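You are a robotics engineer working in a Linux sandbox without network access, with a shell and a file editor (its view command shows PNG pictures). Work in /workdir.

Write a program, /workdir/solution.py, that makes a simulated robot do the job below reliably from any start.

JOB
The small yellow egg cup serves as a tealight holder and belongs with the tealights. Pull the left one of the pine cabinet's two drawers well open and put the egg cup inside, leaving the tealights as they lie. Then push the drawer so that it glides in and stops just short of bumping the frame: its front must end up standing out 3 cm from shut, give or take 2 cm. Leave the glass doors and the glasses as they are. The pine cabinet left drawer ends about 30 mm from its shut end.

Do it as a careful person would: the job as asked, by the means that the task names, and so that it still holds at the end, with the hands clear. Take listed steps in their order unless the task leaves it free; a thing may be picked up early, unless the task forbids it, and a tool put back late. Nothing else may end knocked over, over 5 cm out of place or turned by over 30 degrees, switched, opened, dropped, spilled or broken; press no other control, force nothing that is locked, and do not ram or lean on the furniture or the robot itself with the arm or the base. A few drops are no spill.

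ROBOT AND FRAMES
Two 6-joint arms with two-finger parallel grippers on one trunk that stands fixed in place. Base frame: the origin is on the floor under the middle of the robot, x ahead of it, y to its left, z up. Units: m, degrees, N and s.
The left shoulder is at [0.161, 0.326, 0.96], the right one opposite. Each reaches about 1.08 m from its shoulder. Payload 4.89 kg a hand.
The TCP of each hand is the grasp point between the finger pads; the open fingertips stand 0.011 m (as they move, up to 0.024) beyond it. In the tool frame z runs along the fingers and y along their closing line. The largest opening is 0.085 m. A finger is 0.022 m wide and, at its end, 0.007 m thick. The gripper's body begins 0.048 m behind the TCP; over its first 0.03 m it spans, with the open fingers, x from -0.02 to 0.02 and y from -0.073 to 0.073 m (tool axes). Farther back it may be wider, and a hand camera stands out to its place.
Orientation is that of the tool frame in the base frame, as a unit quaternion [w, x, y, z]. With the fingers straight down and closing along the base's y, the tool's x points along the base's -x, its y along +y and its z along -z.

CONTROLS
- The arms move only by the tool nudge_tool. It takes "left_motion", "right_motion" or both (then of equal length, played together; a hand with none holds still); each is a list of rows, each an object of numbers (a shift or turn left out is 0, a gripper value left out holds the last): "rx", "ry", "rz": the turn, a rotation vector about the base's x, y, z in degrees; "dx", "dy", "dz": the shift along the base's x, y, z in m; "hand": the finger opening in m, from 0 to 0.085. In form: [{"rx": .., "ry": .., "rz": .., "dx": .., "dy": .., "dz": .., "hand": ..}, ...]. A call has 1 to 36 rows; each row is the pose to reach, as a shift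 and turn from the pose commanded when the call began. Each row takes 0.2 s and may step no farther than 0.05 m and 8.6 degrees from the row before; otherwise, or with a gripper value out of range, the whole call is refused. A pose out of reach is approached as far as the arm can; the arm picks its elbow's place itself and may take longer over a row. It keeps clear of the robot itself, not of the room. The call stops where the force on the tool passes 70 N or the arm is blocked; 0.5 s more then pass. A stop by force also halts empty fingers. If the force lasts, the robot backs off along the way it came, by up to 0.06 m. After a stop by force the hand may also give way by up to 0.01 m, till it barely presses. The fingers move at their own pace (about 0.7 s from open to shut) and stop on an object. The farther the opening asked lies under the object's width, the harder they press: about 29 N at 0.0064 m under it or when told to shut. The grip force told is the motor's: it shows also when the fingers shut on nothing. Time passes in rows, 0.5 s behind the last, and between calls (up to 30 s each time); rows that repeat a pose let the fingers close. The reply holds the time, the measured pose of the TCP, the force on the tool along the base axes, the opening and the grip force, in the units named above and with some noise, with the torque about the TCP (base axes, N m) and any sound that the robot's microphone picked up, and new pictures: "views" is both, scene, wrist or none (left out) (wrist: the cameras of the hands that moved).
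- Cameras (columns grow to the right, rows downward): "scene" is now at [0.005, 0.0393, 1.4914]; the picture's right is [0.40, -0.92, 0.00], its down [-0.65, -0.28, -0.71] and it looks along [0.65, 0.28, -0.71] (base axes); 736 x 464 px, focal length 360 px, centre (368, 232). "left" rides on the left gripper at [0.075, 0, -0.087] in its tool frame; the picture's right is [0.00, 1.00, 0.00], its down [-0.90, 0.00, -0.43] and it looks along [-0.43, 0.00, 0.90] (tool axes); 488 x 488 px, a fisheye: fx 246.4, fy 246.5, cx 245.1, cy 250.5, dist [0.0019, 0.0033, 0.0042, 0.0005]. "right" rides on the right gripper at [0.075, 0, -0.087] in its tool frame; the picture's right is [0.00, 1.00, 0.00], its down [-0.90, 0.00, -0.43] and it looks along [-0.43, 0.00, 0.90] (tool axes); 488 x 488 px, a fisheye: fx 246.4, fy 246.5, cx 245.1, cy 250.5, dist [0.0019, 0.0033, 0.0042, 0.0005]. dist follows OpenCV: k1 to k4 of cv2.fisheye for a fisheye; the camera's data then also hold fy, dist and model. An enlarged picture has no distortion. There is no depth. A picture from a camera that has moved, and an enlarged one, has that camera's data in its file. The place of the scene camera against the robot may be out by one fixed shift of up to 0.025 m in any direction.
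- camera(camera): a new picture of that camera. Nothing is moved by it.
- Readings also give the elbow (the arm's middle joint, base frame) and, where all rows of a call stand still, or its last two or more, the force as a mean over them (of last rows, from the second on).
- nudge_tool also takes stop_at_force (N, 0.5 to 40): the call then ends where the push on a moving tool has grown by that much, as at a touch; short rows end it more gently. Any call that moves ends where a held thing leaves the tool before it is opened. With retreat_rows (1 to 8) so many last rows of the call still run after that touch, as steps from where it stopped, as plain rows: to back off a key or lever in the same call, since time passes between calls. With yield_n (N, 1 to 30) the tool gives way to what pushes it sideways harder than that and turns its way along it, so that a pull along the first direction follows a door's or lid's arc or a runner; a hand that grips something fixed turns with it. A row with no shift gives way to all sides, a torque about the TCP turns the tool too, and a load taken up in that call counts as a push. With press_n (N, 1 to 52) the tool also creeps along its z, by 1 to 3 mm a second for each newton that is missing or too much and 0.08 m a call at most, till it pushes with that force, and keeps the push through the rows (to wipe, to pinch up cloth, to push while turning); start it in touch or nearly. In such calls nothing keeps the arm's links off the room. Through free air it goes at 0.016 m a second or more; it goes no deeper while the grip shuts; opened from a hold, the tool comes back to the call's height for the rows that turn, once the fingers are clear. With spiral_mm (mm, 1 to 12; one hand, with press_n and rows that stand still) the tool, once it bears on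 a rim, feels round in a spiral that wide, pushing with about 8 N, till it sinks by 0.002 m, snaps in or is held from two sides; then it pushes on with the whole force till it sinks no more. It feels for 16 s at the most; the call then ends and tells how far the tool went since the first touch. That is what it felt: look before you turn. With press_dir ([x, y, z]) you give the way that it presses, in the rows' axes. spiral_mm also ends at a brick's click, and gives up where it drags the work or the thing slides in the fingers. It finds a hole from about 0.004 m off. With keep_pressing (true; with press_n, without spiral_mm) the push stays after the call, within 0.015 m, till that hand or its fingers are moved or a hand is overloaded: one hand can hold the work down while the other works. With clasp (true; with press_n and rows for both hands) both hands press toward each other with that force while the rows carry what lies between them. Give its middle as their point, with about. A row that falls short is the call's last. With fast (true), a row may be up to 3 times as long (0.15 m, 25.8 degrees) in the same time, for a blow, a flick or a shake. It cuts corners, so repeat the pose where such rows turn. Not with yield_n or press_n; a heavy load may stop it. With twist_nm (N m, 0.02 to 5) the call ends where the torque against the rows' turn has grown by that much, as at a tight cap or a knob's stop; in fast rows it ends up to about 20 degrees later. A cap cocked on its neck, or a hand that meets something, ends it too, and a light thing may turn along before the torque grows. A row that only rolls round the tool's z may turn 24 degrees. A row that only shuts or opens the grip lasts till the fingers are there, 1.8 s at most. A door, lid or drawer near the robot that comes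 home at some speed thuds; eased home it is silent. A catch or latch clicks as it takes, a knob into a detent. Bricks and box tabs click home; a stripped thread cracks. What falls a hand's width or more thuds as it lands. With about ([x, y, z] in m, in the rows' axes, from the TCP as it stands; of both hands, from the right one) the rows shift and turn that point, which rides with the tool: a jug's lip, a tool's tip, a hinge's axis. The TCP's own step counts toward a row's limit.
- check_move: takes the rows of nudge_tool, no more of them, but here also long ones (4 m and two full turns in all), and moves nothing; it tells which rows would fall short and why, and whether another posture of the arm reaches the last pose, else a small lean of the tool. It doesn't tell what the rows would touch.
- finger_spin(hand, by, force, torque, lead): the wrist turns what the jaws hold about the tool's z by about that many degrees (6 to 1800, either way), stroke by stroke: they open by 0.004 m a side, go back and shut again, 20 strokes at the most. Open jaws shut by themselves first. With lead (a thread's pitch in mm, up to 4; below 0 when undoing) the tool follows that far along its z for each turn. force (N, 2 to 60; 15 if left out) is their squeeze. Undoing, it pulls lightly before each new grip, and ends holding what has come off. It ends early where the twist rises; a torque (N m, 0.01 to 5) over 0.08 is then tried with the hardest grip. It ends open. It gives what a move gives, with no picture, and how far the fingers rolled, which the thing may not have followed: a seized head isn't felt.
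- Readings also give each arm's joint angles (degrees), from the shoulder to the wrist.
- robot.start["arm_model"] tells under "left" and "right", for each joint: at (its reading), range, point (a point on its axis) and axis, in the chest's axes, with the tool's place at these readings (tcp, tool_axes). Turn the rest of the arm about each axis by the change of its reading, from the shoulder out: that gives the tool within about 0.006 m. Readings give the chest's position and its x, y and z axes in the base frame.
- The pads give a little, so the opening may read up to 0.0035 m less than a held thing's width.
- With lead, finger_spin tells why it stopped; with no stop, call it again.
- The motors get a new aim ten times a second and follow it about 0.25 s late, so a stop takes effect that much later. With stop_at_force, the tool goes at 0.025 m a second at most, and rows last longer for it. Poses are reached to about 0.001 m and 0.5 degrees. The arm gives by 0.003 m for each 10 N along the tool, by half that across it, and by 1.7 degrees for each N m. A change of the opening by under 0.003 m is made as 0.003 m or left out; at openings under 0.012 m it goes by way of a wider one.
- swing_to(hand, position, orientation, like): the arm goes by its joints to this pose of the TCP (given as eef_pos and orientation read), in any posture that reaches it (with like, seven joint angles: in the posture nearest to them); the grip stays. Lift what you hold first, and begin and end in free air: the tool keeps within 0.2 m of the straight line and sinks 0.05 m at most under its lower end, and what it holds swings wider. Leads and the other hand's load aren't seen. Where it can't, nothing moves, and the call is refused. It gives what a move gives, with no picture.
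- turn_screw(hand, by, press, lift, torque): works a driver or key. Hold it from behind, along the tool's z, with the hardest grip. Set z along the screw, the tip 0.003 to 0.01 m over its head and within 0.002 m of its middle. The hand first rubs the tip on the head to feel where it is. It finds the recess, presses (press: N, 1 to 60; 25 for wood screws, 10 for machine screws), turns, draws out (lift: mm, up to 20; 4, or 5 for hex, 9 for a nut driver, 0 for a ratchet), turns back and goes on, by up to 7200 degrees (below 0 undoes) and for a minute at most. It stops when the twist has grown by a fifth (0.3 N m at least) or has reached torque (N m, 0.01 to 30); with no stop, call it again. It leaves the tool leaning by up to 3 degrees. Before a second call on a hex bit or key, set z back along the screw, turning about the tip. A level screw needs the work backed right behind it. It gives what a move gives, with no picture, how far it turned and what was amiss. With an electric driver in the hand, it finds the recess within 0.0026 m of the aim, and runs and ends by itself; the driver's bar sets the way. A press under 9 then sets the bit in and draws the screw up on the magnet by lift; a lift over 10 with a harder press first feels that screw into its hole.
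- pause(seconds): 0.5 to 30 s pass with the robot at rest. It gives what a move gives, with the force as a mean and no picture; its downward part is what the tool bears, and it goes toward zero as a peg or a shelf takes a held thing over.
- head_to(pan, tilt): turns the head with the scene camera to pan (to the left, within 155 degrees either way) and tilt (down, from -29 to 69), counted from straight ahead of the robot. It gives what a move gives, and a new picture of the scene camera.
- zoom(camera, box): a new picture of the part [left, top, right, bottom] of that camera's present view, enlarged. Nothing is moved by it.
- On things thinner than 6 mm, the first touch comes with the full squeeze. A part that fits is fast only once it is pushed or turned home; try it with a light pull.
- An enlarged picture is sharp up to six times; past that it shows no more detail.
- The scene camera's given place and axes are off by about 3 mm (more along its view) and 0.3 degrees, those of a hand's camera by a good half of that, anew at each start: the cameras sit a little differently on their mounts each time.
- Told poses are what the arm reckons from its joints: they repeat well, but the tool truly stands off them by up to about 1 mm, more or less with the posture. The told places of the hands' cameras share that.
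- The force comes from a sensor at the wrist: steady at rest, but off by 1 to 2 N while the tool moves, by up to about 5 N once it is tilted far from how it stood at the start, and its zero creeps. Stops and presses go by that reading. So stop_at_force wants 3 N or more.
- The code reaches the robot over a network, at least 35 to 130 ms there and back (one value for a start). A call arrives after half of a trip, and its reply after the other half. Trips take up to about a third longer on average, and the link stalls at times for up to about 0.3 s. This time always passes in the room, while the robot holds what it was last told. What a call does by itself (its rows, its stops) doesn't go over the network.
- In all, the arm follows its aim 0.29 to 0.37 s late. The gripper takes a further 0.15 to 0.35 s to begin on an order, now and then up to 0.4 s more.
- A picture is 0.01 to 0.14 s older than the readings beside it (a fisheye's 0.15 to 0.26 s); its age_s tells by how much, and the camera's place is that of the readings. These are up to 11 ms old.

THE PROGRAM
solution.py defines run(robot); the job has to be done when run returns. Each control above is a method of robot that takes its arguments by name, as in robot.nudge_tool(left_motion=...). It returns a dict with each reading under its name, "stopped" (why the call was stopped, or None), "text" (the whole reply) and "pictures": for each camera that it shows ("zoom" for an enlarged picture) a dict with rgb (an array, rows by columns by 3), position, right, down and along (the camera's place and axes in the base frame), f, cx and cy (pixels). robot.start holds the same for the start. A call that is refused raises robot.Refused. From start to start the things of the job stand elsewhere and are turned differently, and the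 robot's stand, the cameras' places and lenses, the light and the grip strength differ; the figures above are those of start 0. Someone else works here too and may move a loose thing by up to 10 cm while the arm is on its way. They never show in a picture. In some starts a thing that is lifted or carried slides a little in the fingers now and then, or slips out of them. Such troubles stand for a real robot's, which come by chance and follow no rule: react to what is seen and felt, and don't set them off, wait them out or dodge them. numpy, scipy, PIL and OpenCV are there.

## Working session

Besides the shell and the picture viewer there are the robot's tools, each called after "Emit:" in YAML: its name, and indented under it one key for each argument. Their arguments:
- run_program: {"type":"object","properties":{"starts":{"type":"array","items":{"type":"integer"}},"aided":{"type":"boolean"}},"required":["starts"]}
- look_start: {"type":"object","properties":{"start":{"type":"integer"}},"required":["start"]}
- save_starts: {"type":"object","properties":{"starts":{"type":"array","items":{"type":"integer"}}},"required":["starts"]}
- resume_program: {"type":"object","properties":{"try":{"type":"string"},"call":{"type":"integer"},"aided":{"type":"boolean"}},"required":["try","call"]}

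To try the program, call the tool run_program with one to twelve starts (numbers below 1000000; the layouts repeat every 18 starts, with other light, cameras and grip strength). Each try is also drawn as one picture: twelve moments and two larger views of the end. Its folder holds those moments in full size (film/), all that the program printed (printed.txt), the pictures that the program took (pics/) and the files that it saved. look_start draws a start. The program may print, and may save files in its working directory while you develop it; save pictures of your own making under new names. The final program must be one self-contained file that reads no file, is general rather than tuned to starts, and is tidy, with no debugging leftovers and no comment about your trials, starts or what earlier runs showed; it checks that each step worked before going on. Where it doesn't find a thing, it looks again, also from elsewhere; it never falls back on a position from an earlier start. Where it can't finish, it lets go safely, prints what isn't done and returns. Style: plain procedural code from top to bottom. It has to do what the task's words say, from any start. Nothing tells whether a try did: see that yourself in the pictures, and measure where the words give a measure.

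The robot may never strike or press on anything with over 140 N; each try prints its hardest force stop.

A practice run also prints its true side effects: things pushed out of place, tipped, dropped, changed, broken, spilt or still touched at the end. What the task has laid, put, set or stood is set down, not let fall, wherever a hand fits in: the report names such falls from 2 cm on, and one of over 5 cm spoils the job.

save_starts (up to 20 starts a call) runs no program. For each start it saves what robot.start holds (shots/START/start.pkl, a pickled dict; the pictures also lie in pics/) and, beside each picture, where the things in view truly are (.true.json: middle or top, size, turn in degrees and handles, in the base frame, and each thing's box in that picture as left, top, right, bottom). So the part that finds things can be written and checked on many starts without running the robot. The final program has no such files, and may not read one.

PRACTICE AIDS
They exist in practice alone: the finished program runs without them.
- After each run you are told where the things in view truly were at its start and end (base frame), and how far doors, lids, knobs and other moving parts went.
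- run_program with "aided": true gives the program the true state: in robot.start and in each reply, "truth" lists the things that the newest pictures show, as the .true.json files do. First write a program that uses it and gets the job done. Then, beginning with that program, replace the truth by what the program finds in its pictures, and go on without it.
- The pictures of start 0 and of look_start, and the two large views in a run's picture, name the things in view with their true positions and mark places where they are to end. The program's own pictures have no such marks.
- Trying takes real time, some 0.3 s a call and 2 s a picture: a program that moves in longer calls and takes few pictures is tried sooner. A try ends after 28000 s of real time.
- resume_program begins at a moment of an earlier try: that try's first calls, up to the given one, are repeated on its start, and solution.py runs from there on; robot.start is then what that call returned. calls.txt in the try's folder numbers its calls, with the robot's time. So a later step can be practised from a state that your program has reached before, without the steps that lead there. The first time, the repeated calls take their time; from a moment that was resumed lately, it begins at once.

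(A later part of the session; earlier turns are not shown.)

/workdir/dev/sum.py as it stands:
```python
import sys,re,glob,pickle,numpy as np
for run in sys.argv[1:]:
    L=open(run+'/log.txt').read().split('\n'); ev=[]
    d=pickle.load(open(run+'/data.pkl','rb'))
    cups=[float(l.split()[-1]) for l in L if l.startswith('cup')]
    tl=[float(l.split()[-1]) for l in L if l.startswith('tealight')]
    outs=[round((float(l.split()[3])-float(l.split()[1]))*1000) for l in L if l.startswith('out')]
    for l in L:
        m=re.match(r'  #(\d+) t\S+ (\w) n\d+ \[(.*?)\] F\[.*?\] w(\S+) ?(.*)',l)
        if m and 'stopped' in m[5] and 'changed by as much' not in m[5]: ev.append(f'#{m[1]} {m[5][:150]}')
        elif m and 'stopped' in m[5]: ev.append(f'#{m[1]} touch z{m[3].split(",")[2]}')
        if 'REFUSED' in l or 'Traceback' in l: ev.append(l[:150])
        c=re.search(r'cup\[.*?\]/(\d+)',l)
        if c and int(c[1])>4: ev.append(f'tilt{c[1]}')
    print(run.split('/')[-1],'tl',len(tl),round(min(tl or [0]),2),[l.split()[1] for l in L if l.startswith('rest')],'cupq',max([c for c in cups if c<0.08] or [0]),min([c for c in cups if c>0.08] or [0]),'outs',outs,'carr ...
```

Emit:
run_program:
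  starts: [12,13,15,16,17,18,19,20,21,22]
  aided: true

```text
start 12: the program ran to its end; ended at 110 s after 48 calls; force stops 0; side effects: none; picture: runs/012_start12/film.png
truly, at the start (base frame, m): pine cabinet left drawer middle [0.846, -0.083, 0.851], slid to 0.0 (shut 0.0, open 0.215); egg cup middle [0.834, -0.107, 0.981], turned 117.0 degrees; tumbler middle [0.566, -0.364, 1.265], turned -142.0 degrees; tumbler middle [0.503, -0.427, 1.265], turned -130.0 degrees; tumbler middle [0.691, -0.239, 1.265], turned -150.0 degrees; pine cabinet right glass door middle [0.501, -0.303, 1.476], turned to 0.0 degrees (shut 0.0, open 92.0); wine glass middle [0.589, -0.491, 1.055], turned -129.0 degrees; wine glass middle [0.659, -0.423, 1.055], turned -133.0 degrees; tumbler middle [0.755, -0.177, 1.265], turned -133.0 degrees; pine cabinet left glass door middle [0.772, 0.257, 1.476], turned to 90.0 degrees (shut 0.0, open 92.0); pine cabinet right drawer middle [0.564, -0.366, 0.851], slid to 0.0 (shut 0.0, open 0.215); wine glass middle [0.728, -0.352, 1.055], turned -131.0 degrees
truly, at the end (base frame, m): pine cabinet left drawer middle [0.824, -0.061, 0.851], slid to 0.0314 (shut 0.0, open 0.215); egg cup middle [0.825, -0.161, 0.838], turned 86.0 degrees; pine cabinet left drawer inside top [0.869, -0.108, 0.817], turned -135.0 degrees; tealight middle [0.846, -0.086, 0.825], turned -121.0 degrees; tealight middle [0.888, -0.04, 0.825], turned -134.0 degrees; tealight middle [0.935, 0.003, 0.825], turned -129.0 degrees; pine cabinet right drawer middle [0.564, -0.366, 0.851], slid to 0.0 (shut 0.0, open 0.215); pine cabinet right glass door middle [0.501, -0.303, 1.476], turned to 0.0 degrees (shut 0.0, open 92.0); tumbler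 middle [0.817, -0.115, 1.265], turned -115.0 degrees; tumbler middle [0.755, -0.177, 1.265], turned -133.0 degrees
truly, parts that move: pine cabinet left drawer slides from 0 (shut) to 215 (open) mm: 0 at the start, 0 to 204.1 on the way, 31.4 at the end; pine cabinet right glass door turns from 0 (shut) to 92 (open) degrees: 0 at the start, 0 to 0 on the way, 0 at the end; pine cabinet left glass door turns from 0 (shut) to 92 (open) degrees: 90 at the start, 90 to 90 on the way, 90 at the end; pine cabinet right drawer slides from 0 (shut) to 215 (open) mm: 0 at the start, 0 to 0 on the way, 0 at the end; pine cabinet left lower door turns from 0 (shut) to 92 (open) degrees: 0 at the start, 0 to 0 on the way, 0 at the end

start 13: the program ran to its end; ended at 113 s after 49 calls; force stops 0; side effects: none; picture: runs/012_start13/film.png
truly, at the start (base frame, m): pine cabinet left drawer middle [0.846, -0.084, 0.851], slid to 0.0 (shut 0.0, open 0.215); egg cup middle [0.828, -0.117, 0.981], turned -49.0 degrees; tumbler middle [0.566, -0.364, 1.265], turned -142.0 degrees; tumbler middle [0.627, -0.3, 1.265], turned -132.0 degrees; tumbler middle [0.502, -0.427, 1.265], turned -130.0 degrees; pine cabinet right glass door middle [0.501, -0.303, 1.476], turned to 0.0 degrees (shut 0.0, open 92.0); tumbler middle [0.754, -0.177, 1.265], turned -133.0 degrees; pine cabinet left glass door middle [0.772, 0.257, 1.476], turned to 90.0 degrees (shut 0.0, open 92.0)
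truly, at the end (base frame, m): pine cabinet left drawer middle [0.822, -0.059, 0.851], slid to 0.0346 (shut 0.0, open 0.215); egg cup middle [0.799, -0.163, 0.838], turned -84.0 degrees; pine cabinet left drawer inside top [0.867, -0.106, 0.817], turned -135.0 degrees; tealight middle [0.844, -0.084, 0.825], turned -121.0 degrees; tealight middle [0.886, -0.038, 0.825], turned -134.0 degrees; tealight middle [0.933, 0.004, 0.825], turned -129.0 degrees; pine cabinet right glass door middle [0.501, -0.303, 1.476], turned to 0.0 degrees (shut 0.0, open 92.0); pine cabinet right drawer middle [0.564, -0.367, 0.851], slid to 0.0 (shut 0.0, open 0.215); tumbler middle [0.817, -0.115, 1.265], turned -115.0 degrees; tumbler middle [0.754, -0.177, 1.265], turned -133.0 degrees
truly, parts that move: pine cabinet left drawer slides from 0 (shut) to 215 (open) mm: 0 at the start, 0 to 204.9 on the way, 34.6 at the end; pine cabinet right glass door turns from 0 (shut) to 92 (open) degrees: 0 at the start, 0 to 0 on the way, 0 at the end; pine cabinet left glass door turns from 0 (shut) to 92 (open) degrees: 90 at the start, 90 to 90 on the way, 90 at the end; pine cabinet right drawer slides from 0 (shut) to 215 (open) mm: 0 at the start, 0 to 0 on the way, 0 at the end; pine cabinet left lower door turns from 0 (shut) to 92 (open) degrees: 0 at the start, 0 to 0 on the way, 0 at the end

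start 15: the program ran to its end; ended at 92 s after 39 calls; force stops 0; side effects: none; picture: runs/012_start15/film.png
truly, at the start (base frame, m): pine cabinet left drawer middle [0.811, -0.119, 0.851], slid to 0.0 (shut 0.0, open 0.215); egg cup middle [0.779, -0.12, 0.981], turned 109.0 degrees; pine cabinet left drawer inside top [0.856, -0.165, 0.817], turned -135.0 degrees; tumbler middle [0.531, -0.4, 1.265], turned -142.0 degrees; tumbler middle [0.592, -0.335, 1.265], turned -132.0 degrees; tumbler middle [0.467, -0.463, 1.265], turned -130.0 degrees; wine glass middle [0.574, -0.363, 1.055], turned -133.0 degrees; wine glass middle [0.503, -0.433, 1.055], turned -129.0 degrees; pine cabinet right glass door middle [0.466, -0.339, 1.476], turned to 0.0 degrees (shut 0.0, open 92.0); wine glass middle [0.643, -0.293, 1.055], turned -131.0 degrees; tumbler middle [0.719, -0.212, 1.265], turned -133.0 degrees; pine cabinet left glass door middle [0.737, 0.222, 1.476], turned to 90.0 degrees (shut 0.0, open 92.0); tumbler middle [0.781, -0.15, 1.265], turned -115.0 degrees
truly, at the end (base frame, m): pine cabinet left drawer middle [0.788, -0.096, 0.851], slid to 0.0319 (shut 0.0, open 0.215); egg cup middle [0.788, -0.199, 0.838], turned 102.0 degrees; pine cabinet left drawer inside top [0.834, -0.143, 0.817], turned -135.0 degrees; tealight middle [0.811, -0.121, 0.825], turned -121.0 degrees; tealight middle [0.9, -0.033, 0.825], turned -129.0 degrees; wine glass middle [0.643, -0.293, 1.055], turned -131.0 degrees; pine cabinet right glass door middle [0.466, -0.339, 1.476], turned to 0.0 degrees (shut 0.0, open 92.0); wine glass middle [0.574, -0.363, 1.055], turned -133.0 degrees; pine cabinet right drawer middle [0.529, -0.402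, 0.851], slid to 0.0 (shut 0.0, open 0.215); tumbler middle [0.719, -0.212, 1.265], turned -133.0 degrees; tumbler middle [0.781, -0.15, 1.265], turned -115.0 degrees
truly, parts that move: pine cabinet left drawer slides from 0 (shut) to 215 (open) mm: 0 at the start, 0 to 203.9 on the way, 31.9 at the end; pine cabinet right glass door turns from 0 (shut) to 92 (open) degrees: 0 at the start, 0 to 0 on the way, 0 at the end; pine cabinet left glass door turns from 0 (shut) to 92 (open) degrees: 90 at the start, 90 to 90 on the way, 90 at the end; pine cabinet right drawer slides from 0 (shut) to 215 (open) mm: 0 at the start, 0 to 0 on the way, 0 at the end; pine cabinet left lower door turns from 0 (shut) to 92 (open) degrees: 0 at the start, 0 to 0 on the way, 0 at the end

start 16: the program ran to its end; ended at 116 s after 40 calls; force stops 0; side effects: none; picture: runs/012_start16/film.png
truly, at the start (base frame, m): pine cabinet left drawer middle [0.776, -0.154, 0.851], slid to 0.0 (shut 0.0, open 0.215); egg cup middle [0.753, -0.174, 0.981], turned 27.0 degrees; pine cabinet right glass door middle [0.43, -0.374, 1.476], turned to 0.0 degrees (shut 0.0, open 92.0); tumbler middle [0.495, -0.435, 1.265], turned -142.0 degrees; tumbler middle [0.557, -0.371, 1.265], turned -132.0 degrees; tumbler middle [0.432, -0.498, 1.265], turned -130.0 degrees; tumbler middle [0.621, -0.31, 1.265], turned -150.0 degrees; wine glass middle [0.54, -0.397, 1.055], turned -133.0 degrees; wine glass middle [0.47, -0.467, 1.055], turned -129.0 degrees; tumbler middle [0.684, -0.247, 1.265], turned -133.0 degrees; wine glass middle [0.609, -0.327, 1.055], turned -131.0 degrees; pine cabinet left glass door middle [0.701, 0.186, 1.476], turned to 90.0 degrees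 (shut 0.0, open 92.0); tumbler middle [0.746, -0.185, 1.265], turned -115.0 degrees
truly, at the end (base frame, m): pine cabinet left drawer middle [0.752, -0.131, 0.851], slid to 0.0328 (shut 0.0, open 0.215); egg cup middle [0.738, -0.231, 0.838], turned -5.0 degrees; pine cabinet left drawer inside top [0.798, -0.177, 0.817], turned -135.0 degrees; tealight middle [0.775, -0.156, 0.825], turned -121.0 degrees; tealight middle [0.817, -0.11, 0.825], turned -134.0 degrees; tealight middle [0.864, -0.067, 0.825], turned -129.0 degrees; wine glass middle [0.609, -0.327, 1.055], turned -131.0 degrees; pine cabinet right glass door middle [0.43, -0.374, 1.476], turned to 0.0 degrees (shut 0.0, open 92.0); wine glass middle [0.54, -0.397, 1.055], turned -133.0 degrees; pine cabinet right drawer middle [0.493, -0.437, 0.851], slid to 0.0 (shut 0.0, open 0.215); tumbler middle [0.746, -0.185, 1.265], turned -115.0 degrees; tumbler middle [0.684, -0.247, 1.265], turned -133.0 degrees
truly, parts that move: pine cabinet left drawer slides from 0 (shut) to 215 (open) mm: 0 at the start, 0 to 204.5 on the way, 32.8 at the end; pine cabinet right glass door turns from 0 (shut) to 92 (open) degrees: 0 at the start, 0 to 0 on the way, 0 at the end; pine cabinet left glass door turns from 0 (shut) to 92 (open) degrees: 90 at the start, 90 to 90 on the way, 90 at the end; pine cabinet right drawer slides from 0 (shut) to 215 (open) mm: 0 at the start, 0 to 0 on the way, 0 at the end; pine cabinet left lower door turns from 0 (shut) to 92 (open) degrees: 0 at the start, 0 to 0 on the way, 0 at the end

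start 17: the program ran to its end; ended at 110 s after 48 calls; force stops 0; side effects: none; picture: runs/012_start17/film.png
truly, at the start (base frame, m): pine cabinet left drawer middle [0.811, -0.119, 0.851], slid to 0.0 (shut 0.0, open 0.215); egg cup middle [0.832, -0.146, 0.981], turned 84.0 degrees; tumbler middle [0.531, -0.4, 1.265], turned -142.0 degrees; tumbler middle [0.592, -0.335, 1.265], turned -132.0 degrees; tumbler middle [0.467, -0.463, 1.265], turned -130.0 degrees; pine cabinet right glass door middle [0.466, -0.339, 1.476], turned to 0.0 degrees (shut 0.0, open 92.0); tumbler middle [0.656, -0.275, 1.265], turned -150.0 degrees; tumbler middle [0.719, -0.212, 1.265], turned -133.0 degrees; wine glass middle [0.585, -0.42, 1.055], turned -133.0 degrees; wine glass middle [0.515, -0.489, 1.055], turned -129.0 degrees; wine glass middle [0.655, -0.349, 1.055], turned -131.0 degrees; pine cabinet left glass door middle [0.737, 0.222, 1.476], turned to 90.0 degrees (shut 0.0, open 92.0); tumbler middle [0.781, -0.15, 1.265], turned -115.0 degrees
truly, at the end (base frame, m): pine cabinet left drawer middle [0.79, -0.098, 0.851], slid to 0.0299 (shut 0.0, open 0.215); egg cup middle [0.791, -0.2, 0.838], turned 52.0 degrees; pine cabinet left drawer inside top [0.835, -0.144, 0.817], turned -135.0 degrees; tealight middle [0.812, -0.123, 0.825], turned -121.0 degrees; tealight middle [0.854, -0.077, 0.825], turned -134.0 degrees; tealight middle [0.901, -0.034, 0.825], turned -129.0 degrees; pine cabinet right glass door middle [0.466, -0.339, 1.476], turned to 0.0 degrees (shut 0.0, open 92.0); wine glass middle [0.655, -0.349, 1.055], turned -131.0 degrees; pine cabinet right drawer middle [0.529, -0.402, 0.851], slid to 0.0 (shut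 0.0, open 0.215); tumbler middle [0.781, -0.15, 1.265], turned -115.0 degrees; tumbler middle [0.719, -0.212, 1.265], turned -133.0 degrees
truly, parts that move: pine cabinet left drawer slides from 0 (shut) to 215 (open) mm: 0 at the start, 0 to 203.8 on the way, 29.9 at the end; pine cabinet right glass door turns from 0 (shut) to 92 (open) degrees: 0 at the start, 0 to 0 on the way, 0 at the end; pine cabinet left glass door turns from 0 (shut) to 92 (open) degrees: 90 at the start, 90 to 90 on the way, 90 at the end; pine cabinet right drawer slides from 0 (shut) to 215 (open) mm: 0 at the start, 0 to 0 on the way, 0 at the end; pine cabinet left lower door turns from 0 (shut) to 92 (open) degrees: 0 at the start, 0 to 0 on the way, 0 at the end

start 18: the program ran to its end; ended at 169 s after 63 calls; force stops 0; side effects: none; picture: runs/012_start18/film.png
truly, at the start (base frame, m): pine cabinet left drawer middle [0.608, 0.439, 0.851], slid to 0.0 (shut 0.0, open 0.215); egg cup middle [0.63, 0.408, 0.981], turned 66.0 degrees; tumbler middle [0.606, 0.483, 1.265], turned -94.0 degrees; tumbler middle [0.606, 0.572, 1.265], turned -105.0 degrees; tumbler middle [0.606, 0.131, 1.265], turned -87.0 degrees; tumbler middle [0.609, 0.396, 1.265], turned -70.0 degrees; tumbler middle [0.608, -0.047, 1.265], turned -85.0 degrees; tumbler middle [0.608, 0.22, 1.265], turned -105.0 degrees; tumbler middle [0.609, 0.308, 1.265], turned -88.0 degrees; pine cabinet left glass door middle [0.314, 0.627, 1.476], turned to 90.0 degrees (shut 0.0, open 92.0); pine cabinet right glass door middle [0.519, 0.04, 1.476], turned to 0.0 degrees (shut 0.0, open 92.0); wine glass middle [0.723, 0.067, 1.055], turned -88.0 degrees; wine glass middle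 [0.722, -0.031, 1.055], turned -84.0 degrees; wine glass middle [0.722, 0.166, 1.055], turned -86.0 degrees; pine cabinet right drawer middle [0.608, 0.04, 0.851], slid to 0.0 (shut 0.0, open 0.215)
truly, at the end (base frame, m): pine cabinet left drawer middle [0.579, 0.439, 0.851], slid to 0.0285 (shut 0.0, open 0.215); egg cup middle [0.654, 0.368, 0.838], turned 38.0 degrees; pine cabinet left drawer inside top [0.644, 0.438, 0.817], turned -90.0 degrees; tealight middle [0.548, 0.322, 0.825], turned -74.0 degrees; tealight middle [0.548, 0.384, 0.825], turned -104.0 degrees; tealight middle [0.549, 0.447, 0.825], turned -102.0 degrees; tealight middle [0.612, 0.438, 0.825], turned -76.0 degrees; tealight middle [0.61, 0.5, 0.825], turned -89.0 degrees; pine cabinet right drawer middle [0.608, 0.04, 0.851], slid to 0.0 (shut 0.0, open 0.215); tealight middle [0.613, 0.563, 0.825], turned -84.0 degrees; tumbler middle [0.609, 0.308, 1.265], turned -88.0 degrees; wine glass middle [0.722, 0.166, 1.055], turned -86.0 degrees; tumbler middle [0.608, 0.22, 1.265], turned -105.0 degrees; tumbler middle [0.609, 0.396, 1.265], turned -70.0 degrees
truly, parts that move: pine cabinet left drawer slides from 0 (shut) to 215 (open) mm: 0 at the start, 0 to 203.7 on the way, 28.5 at the end; pine cabinet left glass door turns from 0 (shut) to 92 (open) degrees: 90 at the start, 90 to 90 on the way, 90 at the end; pine cabinet right glass door turns from 0 (shut) to 92 (open) degrees: 0 at the start, 0 to 0 on the way, 0 at the end; pine cabinet right drawer slides from 0 (shut) to 215 (open) mm: 0 at the start, 0 to 0 on the way, 0 at the end; pine cabinet left lower door turns from 0 (shut) to 92 (open) degrees: 0 at the start, 0 to 0 on the way, 0 at the end

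start 19: the program ran to its end; ended at 146 s after 55 calls; force stops 0; side effects: none; picture: runs/012_start19/film.png
truly, at the start (base frame, m): pine cabinet left drawer middle [0.811, -0.119, 0.851], slid to 0.0 (shut 0.0, open 0.215); egg cup middle [0.824, -0.141, 0.981], turned -7.0 degrees; tumbler middle [0.592, -0.335, 1.265], turned -132.0 degrees; tumbler middle [0.531, -0.4, 1.265], turned -142.0 degrees; tumbler middle [0.656, -0.275, 1.265], turned -150.0 degrees; tumbler middle [0.467, -0.463, 1.265], turned -130.0 degrees; pine cabinet right glass door middle [0.466, -0.339, 1.476], turned to 0.0 degrees (shut 0.0, open 92.0); tumbler middle [0.719, -0.212, 1.265], turned -133.0 degrees; wine glass middle [0.588, -0.423, 1.055], turned -133.0 degrees; wine glass middle [0.658, -0.352, 1.055], turned -131.0 degrees; pine cabinet left glass door middle [0.737, 0.222, 1.476], turned to 90.0 degrees (shut 0.0, open 92.0); wine glass middle [0.518, -0.491, 1.055], turned -129.0 degrees; tumbler middle [0.781, -0.15, 1.265], turned -115.0 degrees
truly, at the end (base frame, m): pine cabinet left drawer middle [0.792, -0.1, 0.851], slid to 0.0264 (shut 0.0, open 0.215); egg cup middle [0.793, -0.206, 0.838], turned -29.0 degrees; pine cabinet left drawer inside top [0.838, -0.147, 0.817], turned -135.0 degrees; tealight middle [0.815, -0.125, 0.825], turned -121.0 degrees; tealight middle [0.857, -0.079, 0.825], turned -134.0 degrees; tealight middle [0.904, -0.037, 0.825], turned -129.0 degrees; pine cabinet right glass door middle [0.466, -0.339, 1.476], turned to 0.0 degrees (shut 0.0, open 92.0); wine glass middle [0.658, -0.352, 1.055], turned -131.0 degrees; pine cabinet right drawer middle [0.529, -0.402, 0.851], slid to 0.0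 (shut 0.0, open 0.215); tumbler middle [0.719, -0.212, 1.265], turned -133.0 degrees; tumbler middle [0.781, -0.15, 1.265], turned -115.0 degrees
truly, parts that move: pine cabinet left drawer slides from 0 (shut) to 215 (open) mm: 0 at the start, 0 to 203.6 on the way, 26.4 at the end; pine cabinet right glass door turns from 0 (shut) to 92 (open) degrees: 0 at the start, 0 to 0 on the way, 0 at the end; pine cabinet left glass door turns from 0 (shut) to 92 (open) degrees: 90 at the start, 90 to 90 on the way, 90 at the end; pine cabinet right drawer slides from 0 (shut) to 215 (open) mm: 0 at the start, 0 to 0 on the way, 0 at the end; pine cabinet left lower door turns from 0 (shut) to 92 (open) degrees: 0 at the start, 0 to 0 on the way, 0 at the end

start 20: the program ran to its end; ended at 108 s after 48 calls; force stops 0; side effects: none; picture: runs/012_start20/film.png
truly, at the start (base frame, m): pine cabinet left drawer middle [0.811, -0.119, 0.851], slid to 0.0 (shut 0.0, open 0.215); egg cup middle [0.844, -0.218, 0.981], turned -43.0 degrees; tumbler middle [0.592, -0.335, 1.265], turned -132.0 degrees; tumbler middle [0.531, -0.4, 1.265], turned -142.0 degrees; wine glass middle [0.528, -0.362, 1.055], turned -133.0 degrees; pine cabinet right glass door middle [0.466, -0.339, 1.476], turned to 0.0 degrees (shut 0.0, open 92.0); tumbler middle [0.656, -0.275, 1.265], turned -150.0 degrees; wine glass middle [0.597, -0.291, 1.055], turned -131.0 degrees; tumbler middle [0.467, -0.463, 1.265], turned -130.0 degrees; wine glass middle [0.457, -0.431, 1.055], turned -129.0 degrees; tumbler middle [0.719, -0.212, 1.265], turned -133.0 degrees; pine cabinet left glass door middle [0.737, 0.222, 1.476], turned to 90.0 degrees (shut 0.0,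 open 92.0); tumbler middle [0.781, -0.15, 1.265], turned -115.0 degrees
truly, at the end (base frame, m): pine cabinet left drawer middle [0.79, -0.098, 0.851], slid to 0.0297 (shut 0.0, open 0.215); egg cup middle [0.791, -0.2, 0.838], turned -54.0 degrees; pine cabinet left drawer inside top [0.835, -0.144, 0.817], turned -135.0 degrees; tealight middle [0.812, -0.123, 0.825], turned -121.0 degrees; tealight middle [0.854, -0.077, 0.825], turned -134.0 degrees; wine glass middle [0.597, -0.291, 1.055], turned -131.0 degrees; tealight middle [0.901, -0.034, 0.825], turned -129.0 degrees; pine cabinet right glass door middle [0.466, -0.339, 1.476], turned to 0.0 degrees (shut 0.0, open 92.0); wine glass middle [0.528, -0.362, 1.055], turned -133.0 degrees; pine cabinet right drawer middle [0.529, -0.402, 0.851], slid to 0.0 (shut 0.0, open 0.215); tumbler middle [0.781, -0.15, 1.265], turned -115.0 degrees; tumbler middle [0.719, -0.212, 1.265], turned -133.0 degrees
truly, parts that move: pine cabinet left drawer slides from 0 (shut) to 215 (open) mm: 0 at the start, 0 to 203.6 on the way, 29.7 at the end; pine cabinet right glass door turns from 0 (shut) to 92 (open) degrees: 0 at the start, 0 to 0 on the way, 0 at the end; pine cabinet left glass door turns from 0 (shut) to 92 (open) degrees: 90 at the start, 90 to 90 on the way, 90 at the end; pine cabinet right drawer slides from 0 (shut) to 215 (open) mm: 0 at the start, 0 to 0 on the way, 0 at the end; pine cabinet left lower door turns from 0 (shut) to 92 (open) degrees: 0 at the start, 0 to 0 on the way, 0 at the end

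start 21: the program ran to its end; ended at 144 s after 53 calls; force stops 0; side effects: none; picture: runs/012_start21/film.png
truly, at the start (base frame, m): pine cabinet left drawer middle [0.846, -0.154, 0.851], slid to 0.0 (shut 0.0, open 0.215); egg cup middle [0.867, -0.161, 0.981], turned 79.0 degrees; pine cabinet left drawer inside top [0.892, -0.2, 0.817], turned -135.0 degrees; wine glass middle [0.555, -0.389, 1.055], turned -133.0 degrees; wine glass middle [0.485, -0.458, 1.055], turned -129.0 degrees; tumbler middle [0.566, -0.435, 1.265], turned -142.0 degrees; tumbler middle [0.627, -0.371, 1.265], turned -132.0 degrees; wine glass middle [0.625, -0.319, 1.055], turned -131.0 degrees; tumbler middle [0.503, -0.498, 1.265], turned -130.0 degrees; tumbler middle [0.691, -0.31, 1.265], turned -150.0 degrees; pine cabinet right glass door middle [0.501, -0.374, 1.476], turned to 0.0 degrees (shut 0.0, open 92.0); tumbler middle [0.755, -0.247, 1.265], turned -133.0 degrees; pine cabinet right drawer middle [0.564, -0.437, 0.851], slid to 0.0 (shut 0.0, open 0.215); pine cabinet left glass door middle [0.772, 0.186, 1.476], turned to 90.0 degrees (shut 0.0, open 92.0); tumbler middle [0.817, -0.185, 1.265], turned -115.0 degrees
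truly, at the end (base frame, m): pine cabinet left drawer middle [0.825, -0.133, 0.851], slid to 0.0304 (shut 0.0, open 0.215); egg cup middle [0.826, -0.233, 0.838], turned 41.0 degrees; pine cabinet left drawer inside top [0.87, -0.179, 0.817], turned -135.0 degrees; tealight middle [0.847, -0.157, 0.825], turned -121.0 degrees; wine glass middle [0.625, -0.319, 1.055], turned -131.0 degrees; wine glass middle [0.555, -0.389, 1.055], turned -133.0 degrees; pine cabinet right drawer middle [0.564, -0.437, 0.851], slid to 0.0 (shut 0.0, open 0.215); tumbler middle [0.817, -0.185, 1.265], turned -115.0 degrees; tumbler middle [0.755, -0.247, 1.265], turned -133.0 degrees; pine cabinet right glass door middle [0.501, -0.374, 1.476], turned to 0.0 degrees (shut 0.0, open 92.0)
truly, parts that move: pine cabinet left drawer slides from 0 (shut) to 215 (open) mm: 0 at the start, 0 to 203.3 on the way, 30.4 at the end; pine cabinet right glass door turns from 0 (shut) to 92 (open) degrees: 0 at the start, 0 to 0 on the way, 0 at the end; pine cabinet right drawer slides from 0 (shut) to 215 (open) mm: 0 at the start, 0 to 0 on the way, 0 at the end; pine cabinet left glass door turns from 0 (shut) to 92 (open) degrees: 90 at the start, 90 to 90 on the way, 90 at the end; pine cabinet left lower door turns from 0 (shut) to 92 (open) degrees: 0 at the start, 0 to 0 on the way, 0 at the end

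start 22: the program ran to its end; ended at 91 s after 37 calls; force stops 0; side effects: none; picture: runs/012_start22/film.png
truly, at the start (base frame, m): pine cabinet left drawer middle [0.882, -0.119, 0.851], slid to 0.0 (shut 0.0, open 0.215); egg cup middle [0.857, -0.098, 0.981], turned 147.0 degrees; pine cabinet left drawer inside top [0.927, -0.165, 0.817], turned -135.0 degrees; tumbler middle [0.663, -0.335, 1.265], turned -132.0 degrees; tumbler middle [0.601, -0.4, 1.265], turned -142.0 degrees; tumbler middle [0.727, -0.275, 1.265], turned -150.0 degrees; pine cabinet right glass door middle [0.536, -0.339, 1.476], turned to 0.0 degrees (shut 0.0, open 92.0); tumbler middle [0.538, -0.463, 1.265], turned -130.0 degrees; wine glass middle [0.651, -0.357, 1.055], turned -133.0 degrees; wine glass middle [0.581, -0.426, 1.055], turned -129.0 degrees; wine glass middle [0.721, -0.286, 1.055], turned -131.0 degrees; tumbler middle [0.79, -0.212, 1.265], turned -133.0 degrees; coffee cup middle [0.612, -0.386, 1.523], turned -136.0 degrees; tumbler middle [0.852, -0.15, 1.265], turned -115.0 degrees
truly, at the end (base frame, m): pine cabinet left drawer middle [0.86, -0.097, 0.851], slid to 0.0312 (shut 0.0, open 0.215); egg cup middle [0.861, -0.197, 0.838], turned 118.0 degrees; pine cabinet left drawer inside top [0.905, -0.143, 0.817], turned -135.0 degrees; tealight middle [0.971, -0.033, 0.825], turned -129.0 degrees; wine glass middle [0.721, -0.286, 1.055], turned -131.0 degrees; wine glass middle [0.651, -0.357, 1.055], turned -133.0 degrees; pine cabinet right drawer middle [0.599, -0.402, 0.851], slid to 0.0 (shut 0.0, open 0.215); tumbler middle [0.852, -0.15, 1.265], turned -115.0 degrees; tumbler middle [0.79, -0.212, 1.265],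 turned -133.0 degrees
truly, parts that move: pine cabinet left drawer slides from 0 (shut) to 215 (open) mm: 0 at the start, 0 to 203.8 on the way, 31.2 at the end; pine cabinet right glass door turns from 0 (shut) to 92 (open) degrees: 0 at the start, 0 to 0 on the way, 0 at the end; pine cabinet right drawer slides from 0 (shut) to 215 (open) mm: 0 at the start, 0 to 0 on the way, 0 at the end; pine cabinet left lower door turns from 0 (shut) to 92 (open) degrees: 0 at the start, 0 to 0 on the way, 0 at the end
```

```bash
cd /workdir && python3 dev/sum.py runs/012_* | cut -c1-260 | head -150
```

```text
012_start12 tl 8 0.25 ['0.02218'] cupq 0.01838 0.1694 outs [-3, -3] carries 3 ['#26 touch z 0.9962', '#39 touch z 0.8551']
012_start13 tl 8 0.27 ['0.04972'] cupq 0.02291 0.1675 outs [-4, -3] carries 3 ['#27 touch z 0.9954', '#40 touch z 0.8554']
012_start15 tl 8 0.26 ['0.01853'] cupq 0.02899 0.1649 outs [-1, -3] carries 2 ['#30 touch z 0.8551']
012_start16 tl 8 0.19 ['0.0193'] cupq 0.02451 0.2163 outs [-5, -1] carries 1 ['#31 touch z 0.8557']
012_start17 tl 8 0.29 ['0.01727'] cupq 0.0237 0.1863 outs [-3, -3] carries 3 ['#26 touch z 0.996', '#39 touch z 0.8553']
012_start18 tl 8 0.22 ['0.02677'] cupq 0.03297 0.1855 outs [-2, 0, -6] carries 3 ['#39 touch z 0.9971', '#52 touch z 0.8554']
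012_start19 tl 8 0.3 ['0.0178'] cupq 0.02523 0.1642 outs [1, -6] carries 5 ['#31 touch z 0.9955', '#46 touch z 0.8563']
012_start20 tl 8 0.27 ['0.01723'] cupq 0.01754 0.1294 outs [-2, -5] carries 3 ['#26 touch z 0.9952', '#39 touch z 0.8572']
012_start21 tl 8 0.28 ['0.02271'] cupq 0.02032 0.1709 outs [-2, -3] carries 3 ['#29 touch z 0.9961', '#44 touch z 0.8556']
012_start22 tl 8 0.28 ['0.01583'] cupq 0.02532 0.1498 outs [-1, 0] carries 1 ['#28 touch z 0.8556']
```

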